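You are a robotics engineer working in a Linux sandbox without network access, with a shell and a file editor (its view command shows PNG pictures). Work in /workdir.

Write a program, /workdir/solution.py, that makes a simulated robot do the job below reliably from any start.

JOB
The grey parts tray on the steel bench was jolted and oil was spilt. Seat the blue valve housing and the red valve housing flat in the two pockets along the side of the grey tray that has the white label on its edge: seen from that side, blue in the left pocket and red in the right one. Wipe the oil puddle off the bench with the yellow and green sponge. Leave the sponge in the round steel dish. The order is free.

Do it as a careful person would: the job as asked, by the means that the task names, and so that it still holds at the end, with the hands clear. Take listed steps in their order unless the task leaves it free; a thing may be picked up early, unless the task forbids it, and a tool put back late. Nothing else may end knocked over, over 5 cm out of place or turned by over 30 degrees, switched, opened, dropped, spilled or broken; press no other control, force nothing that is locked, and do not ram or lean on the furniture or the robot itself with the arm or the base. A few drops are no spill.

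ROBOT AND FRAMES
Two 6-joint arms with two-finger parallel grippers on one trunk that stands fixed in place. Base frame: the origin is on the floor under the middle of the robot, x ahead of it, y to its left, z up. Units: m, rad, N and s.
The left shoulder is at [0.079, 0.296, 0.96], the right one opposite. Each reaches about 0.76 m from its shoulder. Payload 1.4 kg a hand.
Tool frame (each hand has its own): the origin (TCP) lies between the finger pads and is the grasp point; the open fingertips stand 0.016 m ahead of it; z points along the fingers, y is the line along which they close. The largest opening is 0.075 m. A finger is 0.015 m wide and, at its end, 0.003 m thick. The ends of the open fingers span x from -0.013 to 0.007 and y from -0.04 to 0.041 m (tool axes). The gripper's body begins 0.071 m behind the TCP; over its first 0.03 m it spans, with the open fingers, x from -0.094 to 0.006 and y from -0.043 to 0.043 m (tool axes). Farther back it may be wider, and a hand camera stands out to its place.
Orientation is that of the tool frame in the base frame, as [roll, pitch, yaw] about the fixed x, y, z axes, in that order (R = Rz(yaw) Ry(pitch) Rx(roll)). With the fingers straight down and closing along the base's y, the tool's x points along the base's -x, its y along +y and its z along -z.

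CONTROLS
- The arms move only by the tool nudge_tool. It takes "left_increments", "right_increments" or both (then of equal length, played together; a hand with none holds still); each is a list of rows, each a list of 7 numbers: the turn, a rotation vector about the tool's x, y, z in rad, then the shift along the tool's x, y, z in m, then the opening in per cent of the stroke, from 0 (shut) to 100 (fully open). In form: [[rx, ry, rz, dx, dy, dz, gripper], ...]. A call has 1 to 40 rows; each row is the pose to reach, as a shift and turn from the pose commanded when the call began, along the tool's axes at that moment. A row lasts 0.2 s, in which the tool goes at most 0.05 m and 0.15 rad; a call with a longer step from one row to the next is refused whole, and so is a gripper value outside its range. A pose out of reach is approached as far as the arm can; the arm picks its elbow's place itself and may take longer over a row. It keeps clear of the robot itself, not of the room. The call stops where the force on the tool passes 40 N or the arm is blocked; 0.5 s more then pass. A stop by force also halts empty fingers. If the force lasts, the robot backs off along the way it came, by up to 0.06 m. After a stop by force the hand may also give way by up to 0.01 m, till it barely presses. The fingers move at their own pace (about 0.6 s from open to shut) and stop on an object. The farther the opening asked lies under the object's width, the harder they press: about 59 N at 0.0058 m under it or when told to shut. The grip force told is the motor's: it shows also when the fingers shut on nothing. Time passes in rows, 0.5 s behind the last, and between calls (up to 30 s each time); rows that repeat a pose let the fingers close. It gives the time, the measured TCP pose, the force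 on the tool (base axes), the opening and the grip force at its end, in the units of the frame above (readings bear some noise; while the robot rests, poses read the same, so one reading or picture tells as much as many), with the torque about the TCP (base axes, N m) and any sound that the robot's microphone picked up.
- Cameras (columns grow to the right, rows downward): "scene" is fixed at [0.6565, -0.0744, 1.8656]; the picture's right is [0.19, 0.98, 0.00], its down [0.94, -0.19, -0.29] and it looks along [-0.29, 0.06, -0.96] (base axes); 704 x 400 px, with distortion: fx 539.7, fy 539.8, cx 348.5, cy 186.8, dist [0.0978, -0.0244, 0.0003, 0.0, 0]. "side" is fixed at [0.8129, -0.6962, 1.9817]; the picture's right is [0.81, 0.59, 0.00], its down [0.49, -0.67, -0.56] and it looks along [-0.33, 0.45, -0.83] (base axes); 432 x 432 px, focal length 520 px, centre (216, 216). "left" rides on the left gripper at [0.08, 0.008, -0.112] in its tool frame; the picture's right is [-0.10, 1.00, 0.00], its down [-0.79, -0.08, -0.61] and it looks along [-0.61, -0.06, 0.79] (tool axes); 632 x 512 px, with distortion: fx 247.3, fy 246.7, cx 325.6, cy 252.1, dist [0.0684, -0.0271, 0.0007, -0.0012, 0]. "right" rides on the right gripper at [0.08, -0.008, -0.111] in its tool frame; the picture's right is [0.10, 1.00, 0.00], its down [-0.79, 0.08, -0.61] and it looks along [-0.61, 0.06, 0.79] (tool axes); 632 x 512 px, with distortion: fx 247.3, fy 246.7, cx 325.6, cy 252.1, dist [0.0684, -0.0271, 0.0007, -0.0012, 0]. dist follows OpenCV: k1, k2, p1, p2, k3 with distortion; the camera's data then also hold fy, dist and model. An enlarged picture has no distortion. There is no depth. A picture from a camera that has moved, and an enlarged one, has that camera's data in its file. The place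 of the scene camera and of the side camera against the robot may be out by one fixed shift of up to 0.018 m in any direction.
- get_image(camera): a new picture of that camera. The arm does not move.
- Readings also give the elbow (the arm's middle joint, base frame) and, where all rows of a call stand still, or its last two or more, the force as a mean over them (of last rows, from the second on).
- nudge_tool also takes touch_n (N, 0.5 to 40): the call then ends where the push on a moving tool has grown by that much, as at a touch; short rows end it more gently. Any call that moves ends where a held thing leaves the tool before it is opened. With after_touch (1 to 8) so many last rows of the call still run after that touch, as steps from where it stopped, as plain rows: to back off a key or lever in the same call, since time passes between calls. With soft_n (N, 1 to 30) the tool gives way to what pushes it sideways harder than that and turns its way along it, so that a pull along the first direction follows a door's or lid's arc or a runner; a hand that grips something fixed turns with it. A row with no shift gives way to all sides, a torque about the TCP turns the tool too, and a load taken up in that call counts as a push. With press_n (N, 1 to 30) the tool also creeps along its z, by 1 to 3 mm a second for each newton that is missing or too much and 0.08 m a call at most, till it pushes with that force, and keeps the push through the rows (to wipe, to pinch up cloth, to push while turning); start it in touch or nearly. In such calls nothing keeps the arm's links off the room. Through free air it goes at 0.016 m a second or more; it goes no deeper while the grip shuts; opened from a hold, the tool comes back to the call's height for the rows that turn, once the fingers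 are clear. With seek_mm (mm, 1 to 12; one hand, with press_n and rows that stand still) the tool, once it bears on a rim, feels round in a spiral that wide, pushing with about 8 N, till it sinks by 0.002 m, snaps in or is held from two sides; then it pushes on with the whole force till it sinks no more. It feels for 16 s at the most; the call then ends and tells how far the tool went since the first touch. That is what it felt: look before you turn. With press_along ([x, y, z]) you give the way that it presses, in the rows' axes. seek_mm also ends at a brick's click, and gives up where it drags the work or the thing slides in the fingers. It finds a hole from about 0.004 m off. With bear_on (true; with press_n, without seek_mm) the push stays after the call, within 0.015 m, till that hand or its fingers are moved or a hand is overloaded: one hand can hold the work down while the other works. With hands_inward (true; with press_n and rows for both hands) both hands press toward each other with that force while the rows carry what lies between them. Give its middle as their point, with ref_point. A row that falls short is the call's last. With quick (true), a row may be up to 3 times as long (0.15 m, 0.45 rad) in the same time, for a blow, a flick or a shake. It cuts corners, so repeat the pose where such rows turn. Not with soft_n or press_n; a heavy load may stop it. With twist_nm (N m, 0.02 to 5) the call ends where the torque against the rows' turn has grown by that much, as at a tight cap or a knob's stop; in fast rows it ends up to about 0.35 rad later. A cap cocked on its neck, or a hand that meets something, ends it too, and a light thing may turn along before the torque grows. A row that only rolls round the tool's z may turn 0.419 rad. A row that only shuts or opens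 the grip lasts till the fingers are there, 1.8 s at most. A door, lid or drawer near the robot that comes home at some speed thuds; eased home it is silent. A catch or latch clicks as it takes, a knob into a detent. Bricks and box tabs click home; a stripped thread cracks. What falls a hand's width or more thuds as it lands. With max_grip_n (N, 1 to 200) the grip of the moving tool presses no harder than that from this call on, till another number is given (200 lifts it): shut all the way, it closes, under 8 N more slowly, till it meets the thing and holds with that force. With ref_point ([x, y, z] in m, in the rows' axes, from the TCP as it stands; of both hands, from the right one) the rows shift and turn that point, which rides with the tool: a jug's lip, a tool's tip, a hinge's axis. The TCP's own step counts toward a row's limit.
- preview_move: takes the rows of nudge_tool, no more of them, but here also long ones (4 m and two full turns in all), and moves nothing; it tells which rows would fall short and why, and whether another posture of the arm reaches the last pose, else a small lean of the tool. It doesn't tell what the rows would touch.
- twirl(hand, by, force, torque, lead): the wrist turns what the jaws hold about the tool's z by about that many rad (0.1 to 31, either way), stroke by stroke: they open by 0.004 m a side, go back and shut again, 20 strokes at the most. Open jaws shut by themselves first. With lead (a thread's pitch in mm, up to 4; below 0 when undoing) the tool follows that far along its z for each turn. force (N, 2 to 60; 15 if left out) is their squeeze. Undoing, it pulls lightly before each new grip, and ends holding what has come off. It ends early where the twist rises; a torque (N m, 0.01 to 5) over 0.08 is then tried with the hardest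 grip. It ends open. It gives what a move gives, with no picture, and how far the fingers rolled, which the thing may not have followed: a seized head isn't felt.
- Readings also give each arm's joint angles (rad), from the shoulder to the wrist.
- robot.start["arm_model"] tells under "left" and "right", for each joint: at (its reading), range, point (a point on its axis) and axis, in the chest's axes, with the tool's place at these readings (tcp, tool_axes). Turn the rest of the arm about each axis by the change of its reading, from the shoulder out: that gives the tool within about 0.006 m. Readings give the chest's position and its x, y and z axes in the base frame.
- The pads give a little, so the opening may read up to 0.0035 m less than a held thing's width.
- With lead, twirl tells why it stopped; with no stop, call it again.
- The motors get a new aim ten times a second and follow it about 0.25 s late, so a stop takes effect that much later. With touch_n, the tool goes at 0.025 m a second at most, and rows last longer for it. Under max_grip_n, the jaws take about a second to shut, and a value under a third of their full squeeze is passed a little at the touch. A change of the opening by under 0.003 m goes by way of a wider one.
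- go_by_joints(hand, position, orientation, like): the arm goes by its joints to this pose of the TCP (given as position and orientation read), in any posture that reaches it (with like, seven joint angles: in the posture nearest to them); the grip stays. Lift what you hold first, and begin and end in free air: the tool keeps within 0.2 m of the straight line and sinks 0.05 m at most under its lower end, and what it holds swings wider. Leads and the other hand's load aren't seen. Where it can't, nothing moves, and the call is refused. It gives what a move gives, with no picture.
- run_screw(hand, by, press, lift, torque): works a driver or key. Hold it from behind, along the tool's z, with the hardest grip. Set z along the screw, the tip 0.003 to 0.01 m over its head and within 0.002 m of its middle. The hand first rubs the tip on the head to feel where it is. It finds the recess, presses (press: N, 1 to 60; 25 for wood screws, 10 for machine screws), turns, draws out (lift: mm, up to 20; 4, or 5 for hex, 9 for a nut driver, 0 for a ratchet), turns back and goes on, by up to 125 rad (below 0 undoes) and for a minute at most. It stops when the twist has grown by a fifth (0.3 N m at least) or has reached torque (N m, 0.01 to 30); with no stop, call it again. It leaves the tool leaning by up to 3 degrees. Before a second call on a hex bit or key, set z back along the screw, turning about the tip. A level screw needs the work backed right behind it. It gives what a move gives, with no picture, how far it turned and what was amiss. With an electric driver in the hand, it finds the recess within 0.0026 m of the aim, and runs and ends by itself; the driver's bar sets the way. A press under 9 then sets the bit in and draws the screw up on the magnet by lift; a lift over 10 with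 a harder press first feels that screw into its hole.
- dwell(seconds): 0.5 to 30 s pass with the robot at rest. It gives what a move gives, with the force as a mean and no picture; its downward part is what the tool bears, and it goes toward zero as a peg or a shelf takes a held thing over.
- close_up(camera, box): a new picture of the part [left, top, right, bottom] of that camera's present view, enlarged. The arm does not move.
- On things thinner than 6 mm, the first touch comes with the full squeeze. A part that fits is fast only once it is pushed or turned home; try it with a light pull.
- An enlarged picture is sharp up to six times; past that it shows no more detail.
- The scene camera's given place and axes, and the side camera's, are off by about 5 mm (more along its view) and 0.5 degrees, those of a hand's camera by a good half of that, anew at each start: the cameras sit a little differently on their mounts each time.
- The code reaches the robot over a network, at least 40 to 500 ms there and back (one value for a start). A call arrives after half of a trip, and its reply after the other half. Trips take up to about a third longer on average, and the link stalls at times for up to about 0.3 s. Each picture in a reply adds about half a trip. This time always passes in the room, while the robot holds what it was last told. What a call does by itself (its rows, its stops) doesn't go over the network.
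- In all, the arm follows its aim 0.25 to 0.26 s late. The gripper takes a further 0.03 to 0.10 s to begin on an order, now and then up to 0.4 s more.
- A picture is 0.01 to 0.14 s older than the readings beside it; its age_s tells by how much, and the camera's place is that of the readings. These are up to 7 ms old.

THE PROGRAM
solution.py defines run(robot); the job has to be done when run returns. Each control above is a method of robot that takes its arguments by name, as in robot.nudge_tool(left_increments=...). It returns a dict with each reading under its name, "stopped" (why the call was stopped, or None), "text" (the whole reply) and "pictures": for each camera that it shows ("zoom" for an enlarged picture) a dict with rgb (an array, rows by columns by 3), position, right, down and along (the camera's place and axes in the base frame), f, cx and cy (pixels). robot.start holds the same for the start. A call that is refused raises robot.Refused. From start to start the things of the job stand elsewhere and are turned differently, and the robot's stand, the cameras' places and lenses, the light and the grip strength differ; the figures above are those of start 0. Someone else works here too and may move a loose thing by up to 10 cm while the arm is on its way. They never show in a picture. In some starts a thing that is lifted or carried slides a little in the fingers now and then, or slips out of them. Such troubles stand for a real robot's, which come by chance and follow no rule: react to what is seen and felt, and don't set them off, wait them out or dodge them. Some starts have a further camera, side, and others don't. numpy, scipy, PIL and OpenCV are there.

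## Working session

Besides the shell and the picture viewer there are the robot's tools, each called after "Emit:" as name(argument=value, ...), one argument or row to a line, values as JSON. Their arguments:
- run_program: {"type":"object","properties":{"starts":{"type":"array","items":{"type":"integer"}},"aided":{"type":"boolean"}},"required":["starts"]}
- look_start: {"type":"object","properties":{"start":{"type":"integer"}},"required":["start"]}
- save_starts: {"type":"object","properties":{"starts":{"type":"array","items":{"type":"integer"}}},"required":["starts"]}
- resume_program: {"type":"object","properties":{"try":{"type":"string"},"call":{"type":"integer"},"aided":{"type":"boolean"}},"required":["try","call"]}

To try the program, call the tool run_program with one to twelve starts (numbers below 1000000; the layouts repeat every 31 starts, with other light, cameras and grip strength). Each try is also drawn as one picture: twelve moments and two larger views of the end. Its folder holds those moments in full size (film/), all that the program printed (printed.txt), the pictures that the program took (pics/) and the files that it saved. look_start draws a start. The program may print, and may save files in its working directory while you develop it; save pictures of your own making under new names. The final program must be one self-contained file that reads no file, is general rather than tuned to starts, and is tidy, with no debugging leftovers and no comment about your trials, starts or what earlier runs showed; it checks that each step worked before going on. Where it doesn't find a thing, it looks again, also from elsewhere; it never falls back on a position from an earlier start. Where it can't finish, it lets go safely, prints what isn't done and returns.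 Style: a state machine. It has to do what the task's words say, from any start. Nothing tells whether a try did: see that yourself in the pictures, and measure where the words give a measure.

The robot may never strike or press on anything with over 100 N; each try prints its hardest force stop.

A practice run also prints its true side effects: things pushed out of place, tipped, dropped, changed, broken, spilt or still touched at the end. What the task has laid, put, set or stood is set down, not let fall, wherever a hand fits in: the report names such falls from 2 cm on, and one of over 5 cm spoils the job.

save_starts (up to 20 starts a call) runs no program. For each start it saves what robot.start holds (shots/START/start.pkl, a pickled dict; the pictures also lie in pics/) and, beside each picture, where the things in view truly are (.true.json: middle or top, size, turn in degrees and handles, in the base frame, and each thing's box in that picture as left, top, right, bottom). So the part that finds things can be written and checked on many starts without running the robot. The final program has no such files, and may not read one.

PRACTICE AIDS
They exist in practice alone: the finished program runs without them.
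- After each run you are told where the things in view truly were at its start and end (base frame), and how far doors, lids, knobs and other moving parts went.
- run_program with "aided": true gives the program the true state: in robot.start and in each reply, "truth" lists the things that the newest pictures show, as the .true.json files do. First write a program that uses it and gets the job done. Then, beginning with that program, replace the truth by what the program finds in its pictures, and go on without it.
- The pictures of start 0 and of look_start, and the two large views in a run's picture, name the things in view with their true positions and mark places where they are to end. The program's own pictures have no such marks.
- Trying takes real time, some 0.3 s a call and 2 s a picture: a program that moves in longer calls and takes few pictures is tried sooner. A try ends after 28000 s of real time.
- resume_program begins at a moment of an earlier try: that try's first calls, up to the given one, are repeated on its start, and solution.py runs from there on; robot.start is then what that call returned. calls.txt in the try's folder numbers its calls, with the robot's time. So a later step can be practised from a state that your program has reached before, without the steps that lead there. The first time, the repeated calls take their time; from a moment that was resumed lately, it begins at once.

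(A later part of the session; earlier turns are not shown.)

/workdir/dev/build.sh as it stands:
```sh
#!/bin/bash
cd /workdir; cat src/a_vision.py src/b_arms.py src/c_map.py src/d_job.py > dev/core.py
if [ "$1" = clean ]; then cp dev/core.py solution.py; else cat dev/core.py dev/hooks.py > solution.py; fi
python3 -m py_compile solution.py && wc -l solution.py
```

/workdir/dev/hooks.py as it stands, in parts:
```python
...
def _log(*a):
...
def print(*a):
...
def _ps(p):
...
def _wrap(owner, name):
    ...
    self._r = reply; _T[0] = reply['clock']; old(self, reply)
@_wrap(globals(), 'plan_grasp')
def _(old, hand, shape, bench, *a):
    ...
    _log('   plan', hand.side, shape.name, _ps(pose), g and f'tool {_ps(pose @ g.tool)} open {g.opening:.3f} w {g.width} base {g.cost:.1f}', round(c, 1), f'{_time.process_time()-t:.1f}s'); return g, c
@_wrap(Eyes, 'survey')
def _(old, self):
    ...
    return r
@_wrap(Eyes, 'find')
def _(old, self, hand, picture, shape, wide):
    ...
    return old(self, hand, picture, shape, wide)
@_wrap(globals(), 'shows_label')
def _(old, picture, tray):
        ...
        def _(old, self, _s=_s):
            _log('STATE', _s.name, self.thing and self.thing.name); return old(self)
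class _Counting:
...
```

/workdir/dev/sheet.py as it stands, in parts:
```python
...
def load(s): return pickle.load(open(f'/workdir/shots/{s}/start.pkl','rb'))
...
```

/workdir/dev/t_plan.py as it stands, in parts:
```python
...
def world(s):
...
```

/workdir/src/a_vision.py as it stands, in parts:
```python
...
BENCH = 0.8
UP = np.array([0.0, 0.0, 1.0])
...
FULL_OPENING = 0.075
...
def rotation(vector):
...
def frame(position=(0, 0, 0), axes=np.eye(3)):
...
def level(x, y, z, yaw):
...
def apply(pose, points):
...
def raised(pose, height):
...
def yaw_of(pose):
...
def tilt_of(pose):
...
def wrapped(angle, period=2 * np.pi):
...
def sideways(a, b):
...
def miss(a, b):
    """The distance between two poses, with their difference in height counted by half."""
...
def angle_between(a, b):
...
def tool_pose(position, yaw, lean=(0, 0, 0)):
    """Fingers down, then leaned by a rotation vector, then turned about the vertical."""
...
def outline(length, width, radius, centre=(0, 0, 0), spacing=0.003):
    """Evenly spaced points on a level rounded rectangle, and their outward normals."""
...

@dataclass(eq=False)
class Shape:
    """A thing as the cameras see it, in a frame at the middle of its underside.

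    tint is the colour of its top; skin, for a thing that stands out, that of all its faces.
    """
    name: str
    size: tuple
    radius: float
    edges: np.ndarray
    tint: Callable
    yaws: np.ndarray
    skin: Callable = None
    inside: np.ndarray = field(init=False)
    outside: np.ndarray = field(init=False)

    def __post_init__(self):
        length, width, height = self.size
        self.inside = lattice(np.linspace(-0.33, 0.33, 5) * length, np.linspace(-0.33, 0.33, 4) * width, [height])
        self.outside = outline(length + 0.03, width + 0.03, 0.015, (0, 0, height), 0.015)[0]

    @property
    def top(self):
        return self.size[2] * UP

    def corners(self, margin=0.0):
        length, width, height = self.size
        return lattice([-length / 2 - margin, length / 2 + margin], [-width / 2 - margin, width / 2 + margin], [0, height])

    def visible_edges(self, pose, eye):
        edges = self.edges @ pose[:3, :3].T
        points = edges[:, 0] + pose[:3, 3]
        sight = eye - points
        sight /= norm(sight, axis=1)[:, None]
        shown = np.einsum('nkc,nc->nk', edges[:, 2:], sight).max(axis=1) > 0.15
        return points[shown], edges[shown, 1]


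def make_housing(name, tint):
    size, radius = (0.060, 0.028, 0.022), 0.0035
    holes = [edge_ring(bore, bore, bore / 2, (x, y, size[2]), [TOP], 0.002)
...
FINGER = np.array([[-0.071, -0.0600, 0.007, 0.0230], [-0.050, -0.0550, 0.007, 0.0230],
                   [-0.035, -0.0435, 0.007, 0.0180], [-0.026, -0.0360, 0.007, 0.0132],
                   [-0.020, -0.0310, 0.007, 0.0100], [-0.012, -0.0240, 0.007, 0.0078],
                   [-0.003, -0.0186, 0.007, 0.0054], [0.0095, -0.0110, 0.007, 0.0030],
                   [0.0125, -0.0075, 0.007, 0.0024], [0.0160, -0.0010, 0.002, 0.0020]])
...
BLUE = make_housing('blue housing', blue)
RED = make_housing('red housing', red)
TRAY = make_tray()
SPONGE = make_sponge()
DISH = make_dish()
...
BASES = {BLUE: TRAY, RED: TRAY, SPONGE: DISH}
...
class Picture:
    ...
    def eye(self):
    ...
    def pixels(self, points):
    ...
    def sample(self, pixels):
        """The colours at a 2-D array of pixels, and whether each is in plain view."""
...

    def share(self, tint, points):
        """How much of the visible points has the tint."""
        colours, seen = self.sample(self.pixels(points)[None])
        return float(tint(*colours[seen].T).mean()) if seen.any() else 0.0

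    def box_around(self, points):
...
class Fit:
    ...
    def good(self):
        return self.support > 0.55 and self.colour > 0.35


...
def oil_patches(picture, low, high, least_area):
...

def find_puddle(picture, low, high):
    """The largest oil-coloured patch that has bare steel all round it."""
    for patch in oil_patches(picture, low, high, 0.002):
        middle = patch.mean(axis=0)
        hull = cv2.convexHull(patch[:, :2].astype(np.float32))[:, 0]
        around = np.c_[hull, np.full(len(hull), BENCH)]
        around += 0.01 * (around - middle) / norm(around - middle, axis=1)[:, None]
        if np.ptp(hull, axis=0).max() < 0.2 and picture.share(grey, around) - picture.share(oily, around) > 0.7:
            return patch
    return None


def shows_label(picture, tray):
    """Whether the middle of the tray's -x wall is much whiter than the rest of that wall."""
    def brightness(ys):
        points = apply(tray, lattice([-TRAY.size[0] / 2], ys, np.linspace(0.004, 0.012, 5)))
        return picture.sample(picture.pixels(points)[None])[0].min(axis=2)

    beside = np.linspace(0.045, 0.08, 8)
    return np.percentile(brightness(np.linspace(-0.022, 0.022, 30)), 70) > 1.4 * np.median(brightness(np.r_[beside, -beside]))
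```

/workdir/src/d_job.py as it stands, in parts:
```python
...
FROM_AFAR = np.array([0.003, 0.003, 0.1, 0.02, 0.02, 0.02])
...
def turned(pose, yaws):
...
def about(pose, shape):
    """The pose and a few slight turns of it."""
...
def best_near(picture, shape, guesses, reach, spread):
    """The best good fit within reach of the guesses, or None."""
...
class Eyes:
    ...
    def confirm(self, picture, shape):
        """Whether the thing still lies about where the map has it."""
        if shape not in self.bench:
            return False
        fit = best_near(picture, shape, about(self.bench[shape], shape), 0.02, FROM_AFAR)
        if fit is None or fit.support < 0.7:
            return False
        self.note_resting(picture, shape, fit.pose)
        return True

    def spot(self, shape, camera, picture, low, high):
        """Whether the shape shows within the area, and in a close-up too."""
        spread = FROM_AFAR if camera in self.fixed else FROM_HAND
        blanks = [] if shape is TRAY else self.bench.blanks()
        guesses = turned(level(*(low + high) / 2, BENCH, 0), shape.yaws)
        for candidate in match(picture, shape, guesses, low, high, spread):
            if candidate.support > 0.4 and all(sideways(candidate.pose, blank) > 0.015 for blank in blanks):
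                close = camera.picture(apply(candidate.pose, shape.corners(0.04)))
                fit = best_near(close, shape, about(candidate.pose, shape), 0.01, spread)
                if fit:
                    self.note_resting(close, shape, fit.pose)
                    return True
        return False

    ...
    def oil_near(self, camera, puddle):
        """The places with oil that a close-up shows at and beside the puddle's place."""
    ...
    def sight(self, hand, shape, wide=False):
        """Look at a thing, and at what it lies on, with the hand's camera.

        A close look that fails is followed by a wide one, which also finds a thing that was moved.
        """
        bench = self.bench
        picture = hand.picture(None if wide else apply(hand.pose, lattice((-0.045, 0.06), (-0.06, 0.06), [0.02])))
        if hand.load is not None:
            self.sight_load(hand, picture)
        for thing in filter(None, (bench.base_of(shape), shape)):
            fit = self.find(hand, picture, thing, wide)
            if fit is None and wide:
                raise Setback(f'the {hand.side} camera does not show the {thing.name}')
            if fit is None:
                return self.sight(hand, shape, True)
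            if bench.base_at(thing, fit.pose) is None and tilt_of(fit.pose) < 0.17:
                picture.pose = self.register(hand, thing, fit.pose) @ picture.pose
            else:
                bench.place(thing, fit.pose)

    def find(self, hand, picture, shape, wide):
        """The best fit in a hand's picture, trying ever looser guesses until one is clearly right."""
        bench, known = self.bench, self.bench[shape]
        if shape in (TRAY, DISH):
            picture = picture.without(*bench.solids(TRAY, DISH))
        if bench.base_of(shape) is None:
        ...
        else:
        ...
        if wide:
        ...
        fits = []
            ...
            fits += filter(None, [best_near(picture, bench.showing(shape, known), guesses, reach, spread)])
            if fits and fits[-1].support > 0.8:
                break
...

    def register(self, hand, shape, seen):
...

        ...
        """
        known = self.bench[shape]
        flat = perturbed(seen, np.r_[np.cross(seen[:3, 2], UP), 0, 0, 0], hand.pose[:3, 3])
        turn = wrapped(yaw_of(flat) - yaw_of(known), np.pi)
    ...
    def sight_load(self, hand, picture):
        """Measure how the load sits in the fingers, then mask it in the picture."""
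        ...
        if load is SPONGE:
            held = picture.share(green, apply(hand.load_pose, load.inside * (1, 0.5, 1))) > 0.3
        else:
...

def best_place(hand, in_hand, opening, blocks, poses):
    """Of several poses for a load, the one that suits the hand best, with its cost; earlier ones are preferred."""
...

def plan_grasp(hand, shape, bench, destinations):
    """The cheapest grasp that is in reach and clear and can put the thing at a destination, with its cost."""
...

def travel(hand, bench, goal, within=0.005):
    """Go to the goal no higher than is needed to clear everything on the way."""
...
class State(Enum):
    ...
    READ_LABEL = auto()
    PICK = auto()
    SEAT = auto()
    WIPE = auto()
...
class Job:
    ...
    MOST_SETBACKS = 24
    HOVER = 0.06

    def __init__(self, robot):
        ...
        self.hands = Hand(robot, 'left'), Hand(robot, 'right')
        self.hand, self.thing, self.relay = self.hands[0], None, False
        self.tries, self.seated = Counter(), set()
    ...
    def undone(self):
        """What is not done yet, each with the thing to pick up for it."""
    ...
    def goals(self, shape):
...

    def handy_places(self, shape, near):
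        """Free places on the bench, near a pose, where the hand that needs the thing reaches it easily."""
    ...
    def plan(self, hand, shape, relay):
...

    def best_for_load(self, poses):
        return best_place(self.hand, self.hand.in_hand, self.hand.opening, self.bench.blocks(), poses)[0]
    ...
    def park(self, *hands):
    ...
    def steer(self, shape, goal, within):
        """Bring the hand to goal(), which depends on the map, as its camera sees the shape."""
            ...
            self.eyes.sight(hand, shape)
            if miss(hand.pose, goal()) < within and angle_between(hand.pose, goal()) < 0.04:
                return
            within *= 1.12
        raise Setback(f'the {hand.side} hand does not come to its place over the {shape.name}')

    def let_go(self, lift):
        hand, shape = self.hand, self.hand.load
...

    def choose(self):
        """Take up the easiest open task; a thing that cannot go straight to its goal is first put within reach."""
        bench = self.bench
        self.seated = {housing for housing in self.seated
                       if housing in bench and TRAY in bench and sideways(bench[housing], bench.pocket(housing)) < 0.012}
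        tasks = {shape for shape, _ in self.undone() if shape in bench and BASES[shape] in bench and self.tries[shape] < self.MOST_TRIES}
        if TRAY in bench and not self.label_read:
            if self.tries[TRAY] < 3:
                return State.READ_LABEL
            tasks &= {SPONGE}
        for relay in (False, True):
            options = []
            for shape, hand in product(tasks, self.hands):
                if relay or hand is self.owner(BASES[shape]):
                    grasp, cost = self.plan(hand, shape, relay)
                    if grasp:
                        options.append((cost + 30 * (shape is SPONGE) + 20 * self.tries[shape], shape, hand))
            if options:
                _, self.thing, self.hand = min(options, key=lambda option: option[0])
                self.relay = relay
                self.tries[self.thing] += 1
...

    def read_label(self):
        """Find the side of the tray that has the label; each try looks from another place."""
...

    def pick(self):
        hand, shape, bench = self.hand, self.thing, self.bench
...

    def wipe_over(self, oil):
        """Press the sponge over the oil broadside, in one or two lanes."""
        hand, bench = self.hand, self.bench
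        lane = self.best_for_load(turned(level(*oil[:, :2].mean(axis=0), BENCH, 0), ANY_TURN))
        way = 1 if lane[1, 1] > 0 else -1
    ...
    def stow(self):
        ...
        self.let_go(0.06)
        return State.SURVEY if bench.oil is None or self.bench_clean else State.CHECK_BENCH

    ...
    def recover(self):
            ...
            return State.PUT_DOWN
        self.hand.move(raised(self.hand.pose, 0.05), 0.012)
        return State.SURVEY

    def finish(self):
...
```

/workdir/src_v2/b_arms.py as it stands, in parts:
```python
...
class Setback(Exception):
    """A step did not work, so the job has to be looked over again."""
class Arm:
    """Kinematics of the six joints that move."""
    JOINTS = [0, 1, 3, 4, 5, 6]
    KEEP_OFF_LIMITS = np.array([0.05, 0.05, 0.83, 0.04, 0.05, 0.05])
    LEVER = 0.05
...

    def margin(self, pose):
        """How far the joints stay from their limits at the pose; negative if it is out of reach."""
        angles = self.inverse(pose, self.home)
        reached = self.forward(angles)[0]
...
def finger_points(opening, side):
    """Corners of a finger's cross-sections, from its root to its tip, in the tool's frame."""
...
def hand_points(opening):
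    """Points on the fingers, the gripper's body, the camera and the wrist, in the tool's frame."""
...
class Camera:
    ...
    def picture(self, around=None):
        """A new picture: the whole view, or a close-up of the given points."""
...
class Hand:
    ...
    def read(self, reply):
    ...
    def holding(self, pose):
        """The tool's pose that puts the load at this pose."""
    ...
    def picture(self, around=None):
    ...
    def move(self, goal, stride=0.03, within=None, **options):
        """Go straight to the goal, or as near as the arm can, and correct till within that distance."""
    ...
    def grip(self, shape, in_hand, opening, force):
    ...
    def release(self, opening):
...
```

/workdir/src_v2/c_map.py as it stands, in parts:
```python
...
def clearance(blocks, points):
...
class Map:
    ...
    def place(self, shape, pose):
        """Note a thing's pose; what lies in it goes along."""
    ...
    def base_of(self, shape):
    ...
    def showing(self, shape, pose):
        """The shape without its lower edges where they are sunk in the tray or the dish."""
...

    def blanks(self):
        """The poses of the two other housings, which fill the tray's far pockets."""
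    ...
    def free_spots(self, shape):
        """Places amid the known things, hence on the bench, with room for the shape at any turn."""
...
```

```bash
cd /workdir && python3 - <<'EOF'
def sub(s,a,b):
    assert s.count(a)==1,(s.count(a),a); return s.replace(a,b)
def between(s,a,b,new):
    i=s.index(a); j=s.index(b,i); return s[:i]+new+s[j:]
# ---------- vision
p='src/a_vision.py'; s=open(p).read()
s=sub(s,"return self.support > 0.55 and self.colour > 0.35","return self.support > 0.6 and self.colour > 0.35")
s=sub(s,'''    def share(self, tint, points):
        """How much of the visible points has the tint."""
        colours, seen = self.sample(self.pixels(points)[None])
        return float(tint(*colours[seen].T).mean()) if seen.any() else 0.0
''','''    def colours(self, points):
        """The colours of those points that are in plain view."""
        colours, seen = self.sample(self.pixels(points)[None])
        return colours[seen]

    def share(self, tint, points):
        """How much of the visible points has the tint."""
        colours = self.colours(points)
        return float(tint(*colours.T).mean()) if len(colours) else 0.0
''')
s=between(s,'def find_puddle','def shows_label','''def find_puddle(picture, low, high):
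    """The largest oil-coloured patch that is a little darker and clearly yellower than the steel round it."""
    for patch in oil_patches(picture, low, high, 0.002):
        middle = patch.mean(axis=0)
        hull = cv2.convexHull(patch[:, :2].astype(np.float32))[:, 0]
        around = np.c_[hull, np.full(len(hull), BENCH)]
        around += 0.01 * (around - middle) / norm(around - middle, axis=1)[:, None]
        if np.ptp(hull, axis=0).max() < 0.2 and picture.share(grey, around) - picture.share(oily, around) > 0.7:
            r, g, b = np.median(picture.colours(patch), axis=0) / (np.median(picture.colours(around), axis=0) + 1)
            if g > 0.6 and b / g < 0.89 and abs(r / g - 1) < 0.1:
                return patch
    return None


''')
open(p,'w').write(s)
# ---------- arms
p='src/b_arms.py'; s=open(p).read()
s=sub(s,'''    """Kinematics of the six joints that move."""''','''    """Kinematics of the six joints that move; the elbow stays well bent, as a stretched arm is erratic."""''')
s=sub(s,"0.83, 0.04","0.72, 0.04")
s=sub(s,'''    def margin(self, pose):
        return self.arm.margin(self.as_read(pose))
''','''    def forget_errors(self):
        self.turn_error, self.shift_error[2], self.doubt = np.eye(3), 0, 0.04

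    def margin(self, pose):
        """The joints' margin at the pose, both as the motors read it and as the hand truly leans."""
        as_read = self.as_read(pose)
        margin = self.arm.margin(as_read)
        return margin if margin < 0 else min(margin, self.arm.margin(frame(as_read[:3, 3], pose[:3, :3])))
''')
open(p,'w').write(s)
# ---------- map
p='src/c_map.py'; s=open(p).read()
s=sub(s,'''    def blanks(self):''','''    def in_pocket(self, housing, pose):
        """Whether the housing at this pose has all its lower corners down in its pocket."""
        pocket = self.pocket(housing)
        highest = apply(inv(pocket) @ pose, housing.corners())[::2, 2].max()
        return sideways(pose, pocket) < 0.006 and highest < 0.0048

    def blanks(self):''')
open(p,'w').write(s)
# ---------- job
p='src/d_job.py'; s=open(p).read()
s=sub(s,"fit = best_near(picture, shape, about(self.bench[shape], shape), 0.02, FROM_AFAR)","known = self.bench[shape]\n        fit = best_near(picture, self.bench.showing(shape, known), about(known, shape), 0.02, FROM_AFAR)")
s=sub(s,"fit = best_near(close, shape, about(candidate.pose, shape), 0.01, spread)","fit = best_near(close, self.bench.showing(shape, candidate.pose), about(candidate.pose, shape), 0.01, spread)")
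s=sub(s,'''            if fit is None:
                return self.sight(hand, shape, True)''','''            if not wide and (fit is None or fit.support < 0.72):
                return self.sight(hand, shape, True)''')
s=sub(s,"if fits and fits[-1].support > 0.8:","if fits and fits[-1].support > 0.75:")
s=sub(s,"held = picture.share(green, apply(","held = picture.share(load.skin, apply(")
s=between(s,'@dataclass\nclass Grasp','def best_place','''@dataclass
class Grasp:
    """The tool's pose in the thing's frame, and the openings before and at the grip."""
    tool: np.ndarray
    opening: float
    width: float
    cost: float


@dataclass
class Plan:
    """A way to deal with a thing: grip it for its task, grip it to move it (relay), or hook and pull it."""
    hand: Hand
    shape: Shape
    grasp: Grasp = None
    cost: float = 200.0
    relay: bool = False
    pull: np.ndarray = None


TIP_HEIGHT = 0.0105
SPONGE_WAIST = 0.032
HOOK_OPENING = 0.003
EASY_REACH = 0.47
ANY_TURN = np.radians([0, 180, 15, 195, -15, 165, 30, 210, -30, 150, 60, 240, -60, 120, 90, 270])


@lru_cache
def grasps(shape):
    """The ways to grip the thing from above, best first, with leans that extend the arm's reach."""
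    if shape is SPONGE:
        ways, most_roll = [(turn, SPONGE_WAIST, FULL_OPENING, 0) for turn in (0, 2)], 8
    else:
        length, width = shape.size[:2]
        ways, most_roll = [(turn, width, width + room, cost) for turn in (0, 2) for room, cost in ((0.026, 0), (0.014, 6))], 12
        ways += [(turn, length, FULL_OPENING, 22) for turn in (1, 3)]
    found = []
    for (turn, width, opening, cost), pitch, roll in product(ways, range(-36, 37, 4), range(-most_roll, most_roll + 1, 4)):
        tool = tool_pose((0, 0, 0), turn * np.pi / 2, np.radians([roll, pitch, 0]))
        tips = np.r_[finger_points(width, -1), finger_points(width, 1)].reshape(-1, 3)
        pad = apply(tool, (-0.002, 0, 0.008))
        tool[:3, 3] = -pad[0], -pad[1], TIP_HEIGHT - apply(tool, tips)[:, 2].min()
        found.append(Grasp(tool, opening, width, cost + 0.5 * abs(pitch) + 0.01 * pitch ** 2 + 2.5 * abs(roll)))
    return sorted(found, key=lambda grasp: grasp.cost)


def hooks(shape, outward):
    """The ways to hold the shut fingers, leaning over the thing, behind the middle of one side; best first."""
    found, height = [], shape.size[2] / 2
    for side, roll, pitch in product((-1, 1), range(0, 51, 5), range(-20, 31, 10)):
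        tool = tool_pose((0, 0, 0), np.arctan2(outward[1], outward[0]) - side * np.pi / 2, np.radians([side * roll, -pitch, 0]))
        behind = abs(outward @ shape.size) / 2 + height * np.tan(np.radians(roll + 10)) + 0.009
        tool[:3, 3] = behind * outward + height * UP - apply(tool, (0, 0, FINGER[-1, 0]))
        found.append(Grasp(tool, HOOK_OPENING, 0, (18 if shape is SPONGE else 45) + 0.2 * (roll + abs(pitch))))
    return sorted(found, key=lambda hook: hook.cost)


def squared(in_hand):
    """The pose in the tool's frame into which the shutting pads press a box."""
    across = in_hand[:3, abs(in_hand[1, :3]).argmax()]
    pose = frame(axes=rotation(np.cross(across * np.sign(across[1]), (0, 1, 0)))) @ in_hand
    pose[1, 3] = 0
    return pose


def reach_cost(hand, pose):
    margin = hand.margin(raised(pose, 0.025))
    margin = margin if margin < 0 else min(margin, hand.margin(pose))
    return np.inf if margin < 0 else 100 * max(0, 0.12 - margin)


''')
s=between(s,'def plan_grasp','def travel','''def plan_grasp(hand, shape, bench, stations):
    """The cheapest grasp that is in reach and clear and can bring the thing to one pose of each station."""
    best, blocks = Plan(hand, shape), bench.blocks(shape)
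    for grasp in grasps(shape):
        if grasp.cost >= best.cost:
            break
        tool = bench[shape] @ grasp.tool
        gap = clearance(blocks, apply(tool, hand_points(grasp.opening)))
        cost = grasp.cost + 4000 * max(0, 0.009 - gap) + 3 * angle_between(tool, hand.pose)
        if gap > 0.002 and cost < best.cost and (cost := cost + reach_cost(hand, tool)) < best.cost:
            cost += sum(best_place(hand, squared(inv(grasp.tool)), grasp.width, blocks, poses)[1] for poses in stations)
            if cost < best.cost:
                best = Plan(hand, shape, grasp, cost)
    return best


def plan_hook(hand, shape, bench):
    """The cheapest way to slide a thing that lies too far out toward the hand's shoulder."""
    best, blocks, pose = Plan(hand, shape), bench.blocks(shape), bench[shape]
    rim = apply(pose, outline(*shape.size[:2], shape.radius, (0, 0, 0.014), 0.01)[0])
    offset = (pose[:3, 3] - hand.arm.points[0]) * (1, 1, 0)
    for outward in np.array([(1, 0, 0), (-1, 0, 0), (0, 1, 0), (0, -1, 0)]):
        way, slide = -pose[:3, :3] @ outward, 0.0
        while (EASY_REACH < norm(offset + slide * way) > norm(offset + (slide + 0.01) * way) + 0.004
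               and clearance(blocks, rim + (slide + 0.02) * way) > 0.008):
            slide += 0.01
        for hook in hooks(shape, outward) if slide > 0.025 else []:
            tool, pull = pose @ hook.tool, (slide + 0.007) * way
            cost = hook.cost + 200 * max(0, norm(offset + slide * way) - EASY_REACH) + 3 * angle_between(tool, hand.pose)
            swept = np.concatenate([apply(tool, hand_points(hook.opening)) + part for part in np.linspace(0, pull, 5)])
            if cost < best.cost and clearance(blocks, swept) > 0.008 and (cost := cost + reach_cost(hand, tool)) < best.cost:
                best = Plan(hand, shape, hook, cost, pull=tool[:3, :3].T @ pull)
    return best


''')
s=sub(s,"    PICK = auto()\n","    APPROACH = auto()\n    FETCH = auto()\n    PICK = auto()\n")
s=sub(s,"    HOVER = 0.06\n","    EASY_COST = 22\n")
s=sub(s,"self.hand, self.thing, self.relay = self.hands[0], None, False","self.hand, self.plan, self.planned_at = self.hands[0], None, None")
s=between(s,'    def handy_places','    def best_for_load','''    def lanes(self, oil):
        """Poses of the sponge on the far part of the oil."""
        middle = oil[:, :2].mean(axis=0)
        outward = middle - self.owner(DISH).arm.points[0, :2]
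        return turned(level(*middle + 0.02 * outward / norm(outward), BENCH, 0), ANY_TURN)

    def handy_places(self, shape, near):
        """Free places on the bench, near a pose, where the hand that needs the thing reaches it easily."""
        spots = self.bench.free_spots(shape)
        hand = self.owner(BASES[shape]) if BASES[shape] in self.bench else self.hand
        stretch = abs(norm(spots - hand.arm.points[0, :2], axis=1) - 0.38)
        spots = spots[np.argsort(norm(spots - near[:2, 3], axis=1) + 5 * np.maximum(stretch - 0.06, 0))]
        return [pose for spot in spots[:12:4] for pose in turned(level(*spot, BENCH, 0), ANY_TURN)] or [level(*near[:2, 3], BENCH, 0)]

    def plan_for(self, shape):
        """Grip the thing for its task if that is easy; else it may be better to bring it within easy reach first."""
        bench, owner = self.bench, self.owner(BASES[shape])
        stations = [self.goals(shape)] + ([self.lanes(self.oil_left)] if shape is SPONGE and self.oil_left is not None else [])
        plans = [plan_grasp(owner, shape, bench, stations)]
        if plans[0].cost > self.EASY_COST and bench.base_of(shape) is None:
            plans.append(plan_hook(owner, shape, bench))
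        if min(plan.cost for plan in plans) > 2 * self.EASY_COST:
            relays = [plan_grasp(hand, shape, bench, [self.handy_places(shape, bench[shape])]) for hand in self.hands]
            plans += [replace(plan, relay=True, cost=plan.cost + self.EASY_COST) for plan in relays]
        return min(plans, key=lambda plan: plan.cost)

''')
s=sub(s,'''            if miss(hand.pose, goal()) < within and angle_between(hand.pose, goal()) < 0.04:
                return
            within *= 1.12
''','''            if miss(hand.pose, goal()) < within and angle_between(hand.pose, goal()) < 25 * within:
                return
            within *= 1.12
''')
s=sub(s,'''    def let_go(self, lift):''','''    def grasp_pose(self, height):
        """The planned pose of the tool, raised by the height, at the thing as it was last seen."""
        pose, planned_at = self.bench[self.plan.shape], self.planned_at
        if sideways(pose, planned_at) > 0.012 or abs(wrapped(yaw_of(pose) - yaw_of(planned_at), np.pi)) > 0.2:
            raise Setback(f'the {self.plan.shape.name} is not where it was seen before')
        if angle_between(pose, planned_at) > np.pi / 2:
            pose = pose @ level(0, 0, 0, np.pi)
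        return raised(pose @ self.plan.grasp.tool, height)

    def let_go(self, lift):''')
s=between(s,'    def choose(self):','    def read_label','''    def choose(self):
        """Take up the easiest open task."""
        bench = self.bench
        self.seated = {housing for housing in self.seated
                       if housing in bench and TRAY in bench and sideways(bench[housing], bench.pocket(housing)) < 0.012}
        if self.oil_left is None and not self.bench_clean:
            self.oil_left = bench.oil
        if TRAY in bench and not self.label_read and self.tries[TRAY] < 3:
            return State.READ_LABEL
        wanted = [shape for shape, _ in self.undone() if shape is SPONGE or self.label_read]
        plans = [self.plan_for(shape) for shape in BASES
                 if shape in wanted and shape in bench and BASES[shape] in bench and self.tries[shape] < self.MOST_TRIES]
        plans = [plan for plan in plans if plan.grasp]
        if not plans:
            return State.FINISH
        self.plan = min(plans, key=lambda plan: plan.cost + 30 * (plan.shape is SPONGE) + 20 * self.tries[plan.shape])
        self.tries[self.plan.shape] += 1
        return State.APPROACH

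''')
s=between(s,'    def pick(self):','    def wipe_over','''    def approach(self):
        """Look at the thing from a little way off and plan anew, then come to just above it."""
        bench, shape = self.bench, self.plan.shape

        def hover():
            return bench[shape] @ self.plan.grasp.tool @ frame((0, 0, -0.03)) 

        for _ in range(4):
            hand = self.hand = self.plan.hand
            self.park(*(other for other in self.hands if other is not hand))
            hand.wanted_opening = FULL_OPENING if self.plan.pull is None else HOOK_OPENING
            travel(hand, bench, raised(hover(), 0.035), 0.012)
            self.eyes.sight(hand, shape, wide=True)
            if shape is not SPONGE and bench.in_pocket(shape, bench[shape]):
                self.seated.add(shape)
                return State.SURVEY
            self.plan, self.planned_at = self.plan_for(shape), bench[shape]
            if self.plan.grasp is None:
                raise Setback(f'no hand finds a grip on the {shape.name}')
            if self.plan.hand is hand and sideways(hand.pose, hover()) < 0.03 and angle_between(hand.pose, hover()) < 0.5:
                hand.wanted_opening = self.plan.grasp.opening
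                self.steer(shape, lambda: self.grasp_pose(shape.size[2] - TIP_HEIGHT + 0.012), 0.003)
                return State.PICK if self.plan.pull is None else State.FETCH
        raise Setback(f'the plan for the {shape.name} changes with every look')

    def fetch(self):
        """Draw the thing nearer with the shut fingers."""
        hand, shape = self.hand, self.plan.shape
        start = self.grasp_pose(0)
        end = start @ frame(self.plan.pull)
        hand.move(start, 0.006, 0.003)
        hand.move(end, 0.008)
        self.bench.place(shape, end @ inv(start) @ self.bench[shape])
        hand.move(raised(hand.pose, 0.045), 0.01, 0.008)
        return State.SURVEY

    def pick(self):
        hand, shape, grasp = self.hand, self.plan.shape, self.plan.grasp
        if shape is SPONGE:
            hand.move(self.grasp_pose(0), 0.008, 0.002)
        else:
            self.steer(shape, lambda: self.grasp_pose(0), 0.002)
        in_hand = squared(inv(hand.pose) @ self.bench.things.pop(shape))
        hand.grip(shape, in_hand, *((SPONGE_WAIST, 15) if shape is SPONGE else (0, 200)))
        if abs(hand.opening - grasp.width) > (0.016 if shape is SPONGE else 0.004):
            hand.release(grasp.opening)
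            raise Setback(f'the fingers have not shut squarely on the {shape.name}')
        hand.move(raised(hand.pose, 0.018), 0.006, 0.004)
        self.eyes.sight_load(hand, hand.picture(apply(hand.load_pose, shape.corners(0.025))))
        if self.plan.relay:
            return State.PUT_DOWN
        if shape is not SPONGE:
            return State.SEAT
        return State.STOW if self.oil_left is None else State.WIPE

    def seat(self):
        hand, shape, bench = self.hand, self.plan.shape, self.bench
        in_tray = inv(bench[TRAY]) @ self.best_for_load(self.goals(shape))

        def at(height):
            return hand.holding(raised(bench[TRAY] @ in_tray, height))

        travel(hand, bench, at(0.025))
        self.eyes.sight(hand, TRAY, wide=True)
        for _ in range(3):
            self.steer(TRAY, lambda: at(0.013), 0.0015)
            tips = apply(at(0), hand_points(hand.opening))[:, 2].min() - BENCH
            hand.move(at(max(0, TRAY.size[2] + 0.001 - tips)), 0.003)
            self.eyes.sight(hand, TRAY)
            if bench.in_pocket(shape, hand.load_pose):
                break
        else:
            raise Setback(f'the {shape.name} does not go into its pocket')
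        self.let_go(0.03)
        self.eyes.sight(hand, shape)
        if not bench.in_pocket(shape, bench[shape]):
            raise Setback(f'the {shape.name} does not lie flat in its pocket')
        self.seated.add(shape)
        return State.SURVEY

    def wipe(self):
        hand, bench, oil = self.hand, self.bench, self.oil_left
        for _ in range(3):
            self.wipe_over(oil)
            travel(hand, bench, hand.holding(raised(self.best_for_load(self.goals(SPONGE)), 0.045)))
            oil = self.eyes.oil_near(self.eyes.fixed[0], bench.oil)
            if len(oil) < 0.01 * len(bench.oil):
                break
        return State.STOW

''')
s=s.replace("frame((0, 0, -0.03)) \n","frame((0, 0, -0.03))\n")
s=sub(s,"lane = self.best_for_load(turned(level(*oil[:, :2].mean(axis=0), BENCH, 0), ANY_TURN))","lane = self.best_for_load(self.lanes(oil))")
s=sub(s,"return State.SURVEY if bench.oil is None or self.bench_clean else State.CHECK_BENCH","return State.SURVEY if self.oil_left is None else State.CHECK_BENCH")
s=sub(s,'''        self.hand.move(raised(self.hand.pose, 0.05), 0.012)
''','''        self.hand.move(raised(self.hand.pose, 0.05), 0.012)
        self.hand.forget_errors()
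''')
open(p,'w').write(s)
# ---------- hooks
p='dev/hooks.py'; s=open(p).read()
s=between(s,"@_wrap(globals(), 'plan_grasp')","@_wrap(Eyes, 'survey')",'''@_wrap(Job, 'plan_for')
def _(old, self, shape):
    t = _time.process_time(); p = old(self, shape); g = p.grasp; pose = self.bench[shape]
    _log('   plan', p.hand.side, shape.name, _ps(pose), g and f'tool {_ps(pose @ g.tool)} open {g.opening:.3f} base {g.cost:.1f}', round(p.cost, 1), 'RELAY' * p.relay, '' if p.pull is None else f'HOOK {norm(p.pull):.3f}', f'{_time.process_time()-t:.1f}s'); return p
''')
s=between(s,"@_wrap(Eyes, 'find')","@_wrap(globals(), 'shows_label')",'''def _dump(kind, self, hand, picture, shape, **more):
    _N[0] += 1; _pk.dump(dict(rgb=np.clip(picture.rgb, 0, 255).astype(np.uint8), hidden=picture.hidden, pose=picture.pose, focal=picture.focal, centre=picture.centre, dist=picture.dist, hand=hand.pose, shape=shape.name, things={s.name: p for s, p in self.bench.things.items()}, **more), open(f'{kind}{_CALLS[0]:03d}_{_N[0]:02d}.pkl', 'wb'))
@_wrap(Eyes, 'find')
def _(old, self, hand, picture, shape, wide):
    _dump('w' if wide else 'c', self, hand, picture, shape); return old(self, hand, picture, shape, wide)
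@_wrap(Eyes, 'sight_load')
def _(old, self, hand, picture):
    _dump('l', self, hand, picture, hand.load, in_hand=hand.in_hand); return old(self, hand, picture)
@_wrap(Map, 'in_pocket')
def _(old, self, h, pose):
    r = old(self, h, pose); q = inv(self.pocket(h)) @ pose
    if sideways(pose, self.pocket(h)) < 0.02: _log('   inpocket', r, (q[:3, 3] * 1000).round(1), 'corner', round(apply(q, h.corners())[::2, 2].max() * 1000, 1), 'tilt', round(np.degrees(tilt_of(q)), 1))
    return r
''')
s=s.replace("self.thing and self.thing.name","self.plan and self.plan.shape.name")
open(p,'w').write(s)
EOF
dev/build.sh; cd dev; cat > t_plan3.py <<'EOF'
from t_plan import *
P=pickle.load(open('puddles.pkl','rb')); P[17]=P[16]+(0.03,0,0)
for s in range(int(sys.argv[1]),31,2):
    j=world(s); o=[]; j.bench.oil=j.oil_left=P[s]; t=time.time()
    for sh in(BLUE,RED,SPONGE):
        p=j.plan_for(sh); g=p.grasp
        o.append(f'{sh.name[:1]} '+('NONE' if g is None else f'c{p.cost:3.0f} L{180-np.degrees(tilt_of(g.tool)):2.0f} R{np.degrees(np.arcsin(g.tool[2,1])):3.0f} o{g.opening*1000:.0f}'+' RELAY'*p.relay+p.hand.side[0]+('' if p.pull is None else f' HOOK{norm(p.pull)*1000:.0f}')))
        if sh is not SPONGE: j.bench.things[sh]=j.bench.pocket(sh)
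    print(s,' | '.join(o),round(time.time()-t,1),flush=True)
EOF
(python3 t_plan3.py 0 > /tmp/a & python3 t_plan3.py 1 > /tmp/b; wait); sort -n /tmp/a /tmp/b
```

```text
1689 solution.py
0 b c  4 L 0 R  0 o54l | r c 12 L 0 R  0 o54l | s c 35 L39 R 24 o3r HOOK197 2.7
1 b c  1 L 0 R  0 o54l | r c 12 L12 R  0 o54l | s c 28 L30 R 30 o3r HOOK107 2.2
2 b c  3 L 0 R  0 o54l | r c 10 L 8 R  0 o54l | s c 16 L16 R  0 o75r 0.4
3 b c  0 L 0 R  0 o54l | r c  6 L 4 R  0 o54l | s c  8 L 8 R  0 o75r 0.3
4 b c  2 L 0 R  0 o54l | r c 11 L12 R  0 o54l | s c 17 L16 R  0 o75r 0.5
5 b c  2 L 0 R  0 o54l | r c 27 L28 R  0 o54l | s c 10 L12 R  0 o75r 1.2
6 b c  4 L 0 R  0 o54l | r c  9 L12 R  0 o54l | s c 19 L20 R  0 o75r 0.5
7 b c  3 L 0 R  0 o54l | r c 11 L16 R  0 o54l | s c  3 L 0 R  0 o75r 0.3
8 b c  6 L 0 R  0 o42l | r c 20 L24 R  0 o54l | s c 20 L 4 R  0 o75r 1.9
9 b c  1 L 0 R  0 o54l | r c  7 L 0 R  0 o54l | s c 33 L45 R 39 o3r HOOK157 1.5
10 b c  7 L 0 R  0 o42l | r c  8 L12 R  0 o54l | s c  1 L 0 R  0 o75r 0.3
11 b c  3 L 0 R  0 o54l | r c 10 L 4 R  0 o54l | s c 17 L 4 R -4 o75r 0.3
12 b c  0 L 0 R  0 o54l | r c 12 L16 R  0 o54l | s c 33 L41 R 40 o3r HOOK147 1.3
13 b c  2 L 0 R  0 o54l | r c 16 L20 R  0 o54l | s c 22 L24 R  0 o75r 0.7
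14 b c  2 L 0 R  0 o54l | r c  9 L12 R  0 o54l | s c 32 L45 R-45 o3r HOOK137 3.0
15 b c  2 L 0 R  0 o54l | r c 46 L28 R  0 o75l | s c  2 L 0 R  0 o75r 4.8
16 b c  1 L 0 R  0 o54l | r c  5 L 0 R  0 o54l | s c 20 L24 R  0 o75r 0.5
17 b c  5 L 0 R  0 o54l | r c 20 L 4 R -4 o54l | s c  7 L 4 R  0 o75r 0.4
18 b c  1 L 0 R  0 o54l | r c 17 L20 R  0 o54l | s c 29 L32 R 24 o3r HOOK137 2.1
19 b c  6 L 4 R  0 o54l | r c 25 L28 R  0 o54l | s c 13 L16 R  0 o75r 1.3
20 b c  2 L 0 R  0 o54l | r c 12 L16 R  0 o54l | s c 11 L12 R  0 o75r 0.5
21 b c  4 L 0 R  0 o54l | r c 17 L20 R  0 o54l | s c 21 L24 R  0 o75r 0.9
22 b c  3 L 0 R  0 o54l | r c  4 L 0 R  0 o54l | s c 26 L30 R 30 o3r HOOK97 2.3
23 b c  1 L 0 R  0 o54l | r c 15 L16 R  0 o54l | s c 15 L16 R  0 o75r 0.5
24 b c  4 L 0 R  0 o54l | r c  6 L 8 R  0 o54l | s c 26 L20 R 20 o3r HOOK87 1.2
25 b c  1 L 0 R  0 o54l | r c 14 L16 R  0 o54l | s c 19 L20 R  0 o75r 0.5
26 b c  3 L 0 R  0 o54l | r c 17 L20 R  0 o54l | s c 30 L36 R 29 o3r HOOK167 1.9
27 b c  3 L 0 R  0 o54l | r c 11 L12 R  0 o54l | s c  5 L 0 R  0 o75r 0.2
28 b c  0 L 0 R  0 o54l | r c  5 L 0 R  0 o54l | s c 26 L25 R 25 o3r HOOK67 0.9
29 b c  4 L 0 R  0 o54l | r c 38 L12 R-12 o54l | s c  4 L 0 R  0 o75r 1.5
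30 b c  2 L 4 R  0 o54l | r c 51 L32 R  0 o75l | s c 37 L50 R-38 o3r HOOK247 12.8
```

```bash
cd /workdir && python3 - <<'EOF'
p='src/d_job.py'; s=open(p).read()
a='''        while (EASY_REACH < norm(offset + slide * way) > norm(offset + (slide + 0.01) * way) + 0.004
               and clearance(blocks, rim + (slide + 0.02) * way) > 0.008):
            slide += 0.01
        for hook in hooks(shape, outward) if slide > 0.025 else []:
'''
b='''        while slide < 0.105 and norm(offset + slide * way) > EASY_REACH and clearance(blocks, rim + (slide + 0.02) * way) > 0.008:
            slide += 0.01
        if norm(offset + slide * way) > norm(offset) - 0.025:
            continue
        for hook in hooks(shape, outward):
'''
assert a in s; s=s.replace(a,b).replace("hook.cost + 200 * max(0,","hook.cost + 100 * max(0,"); open(p,'w').write(s)
EOF
dev/build.sh
```

```text
1690 solution.py
```

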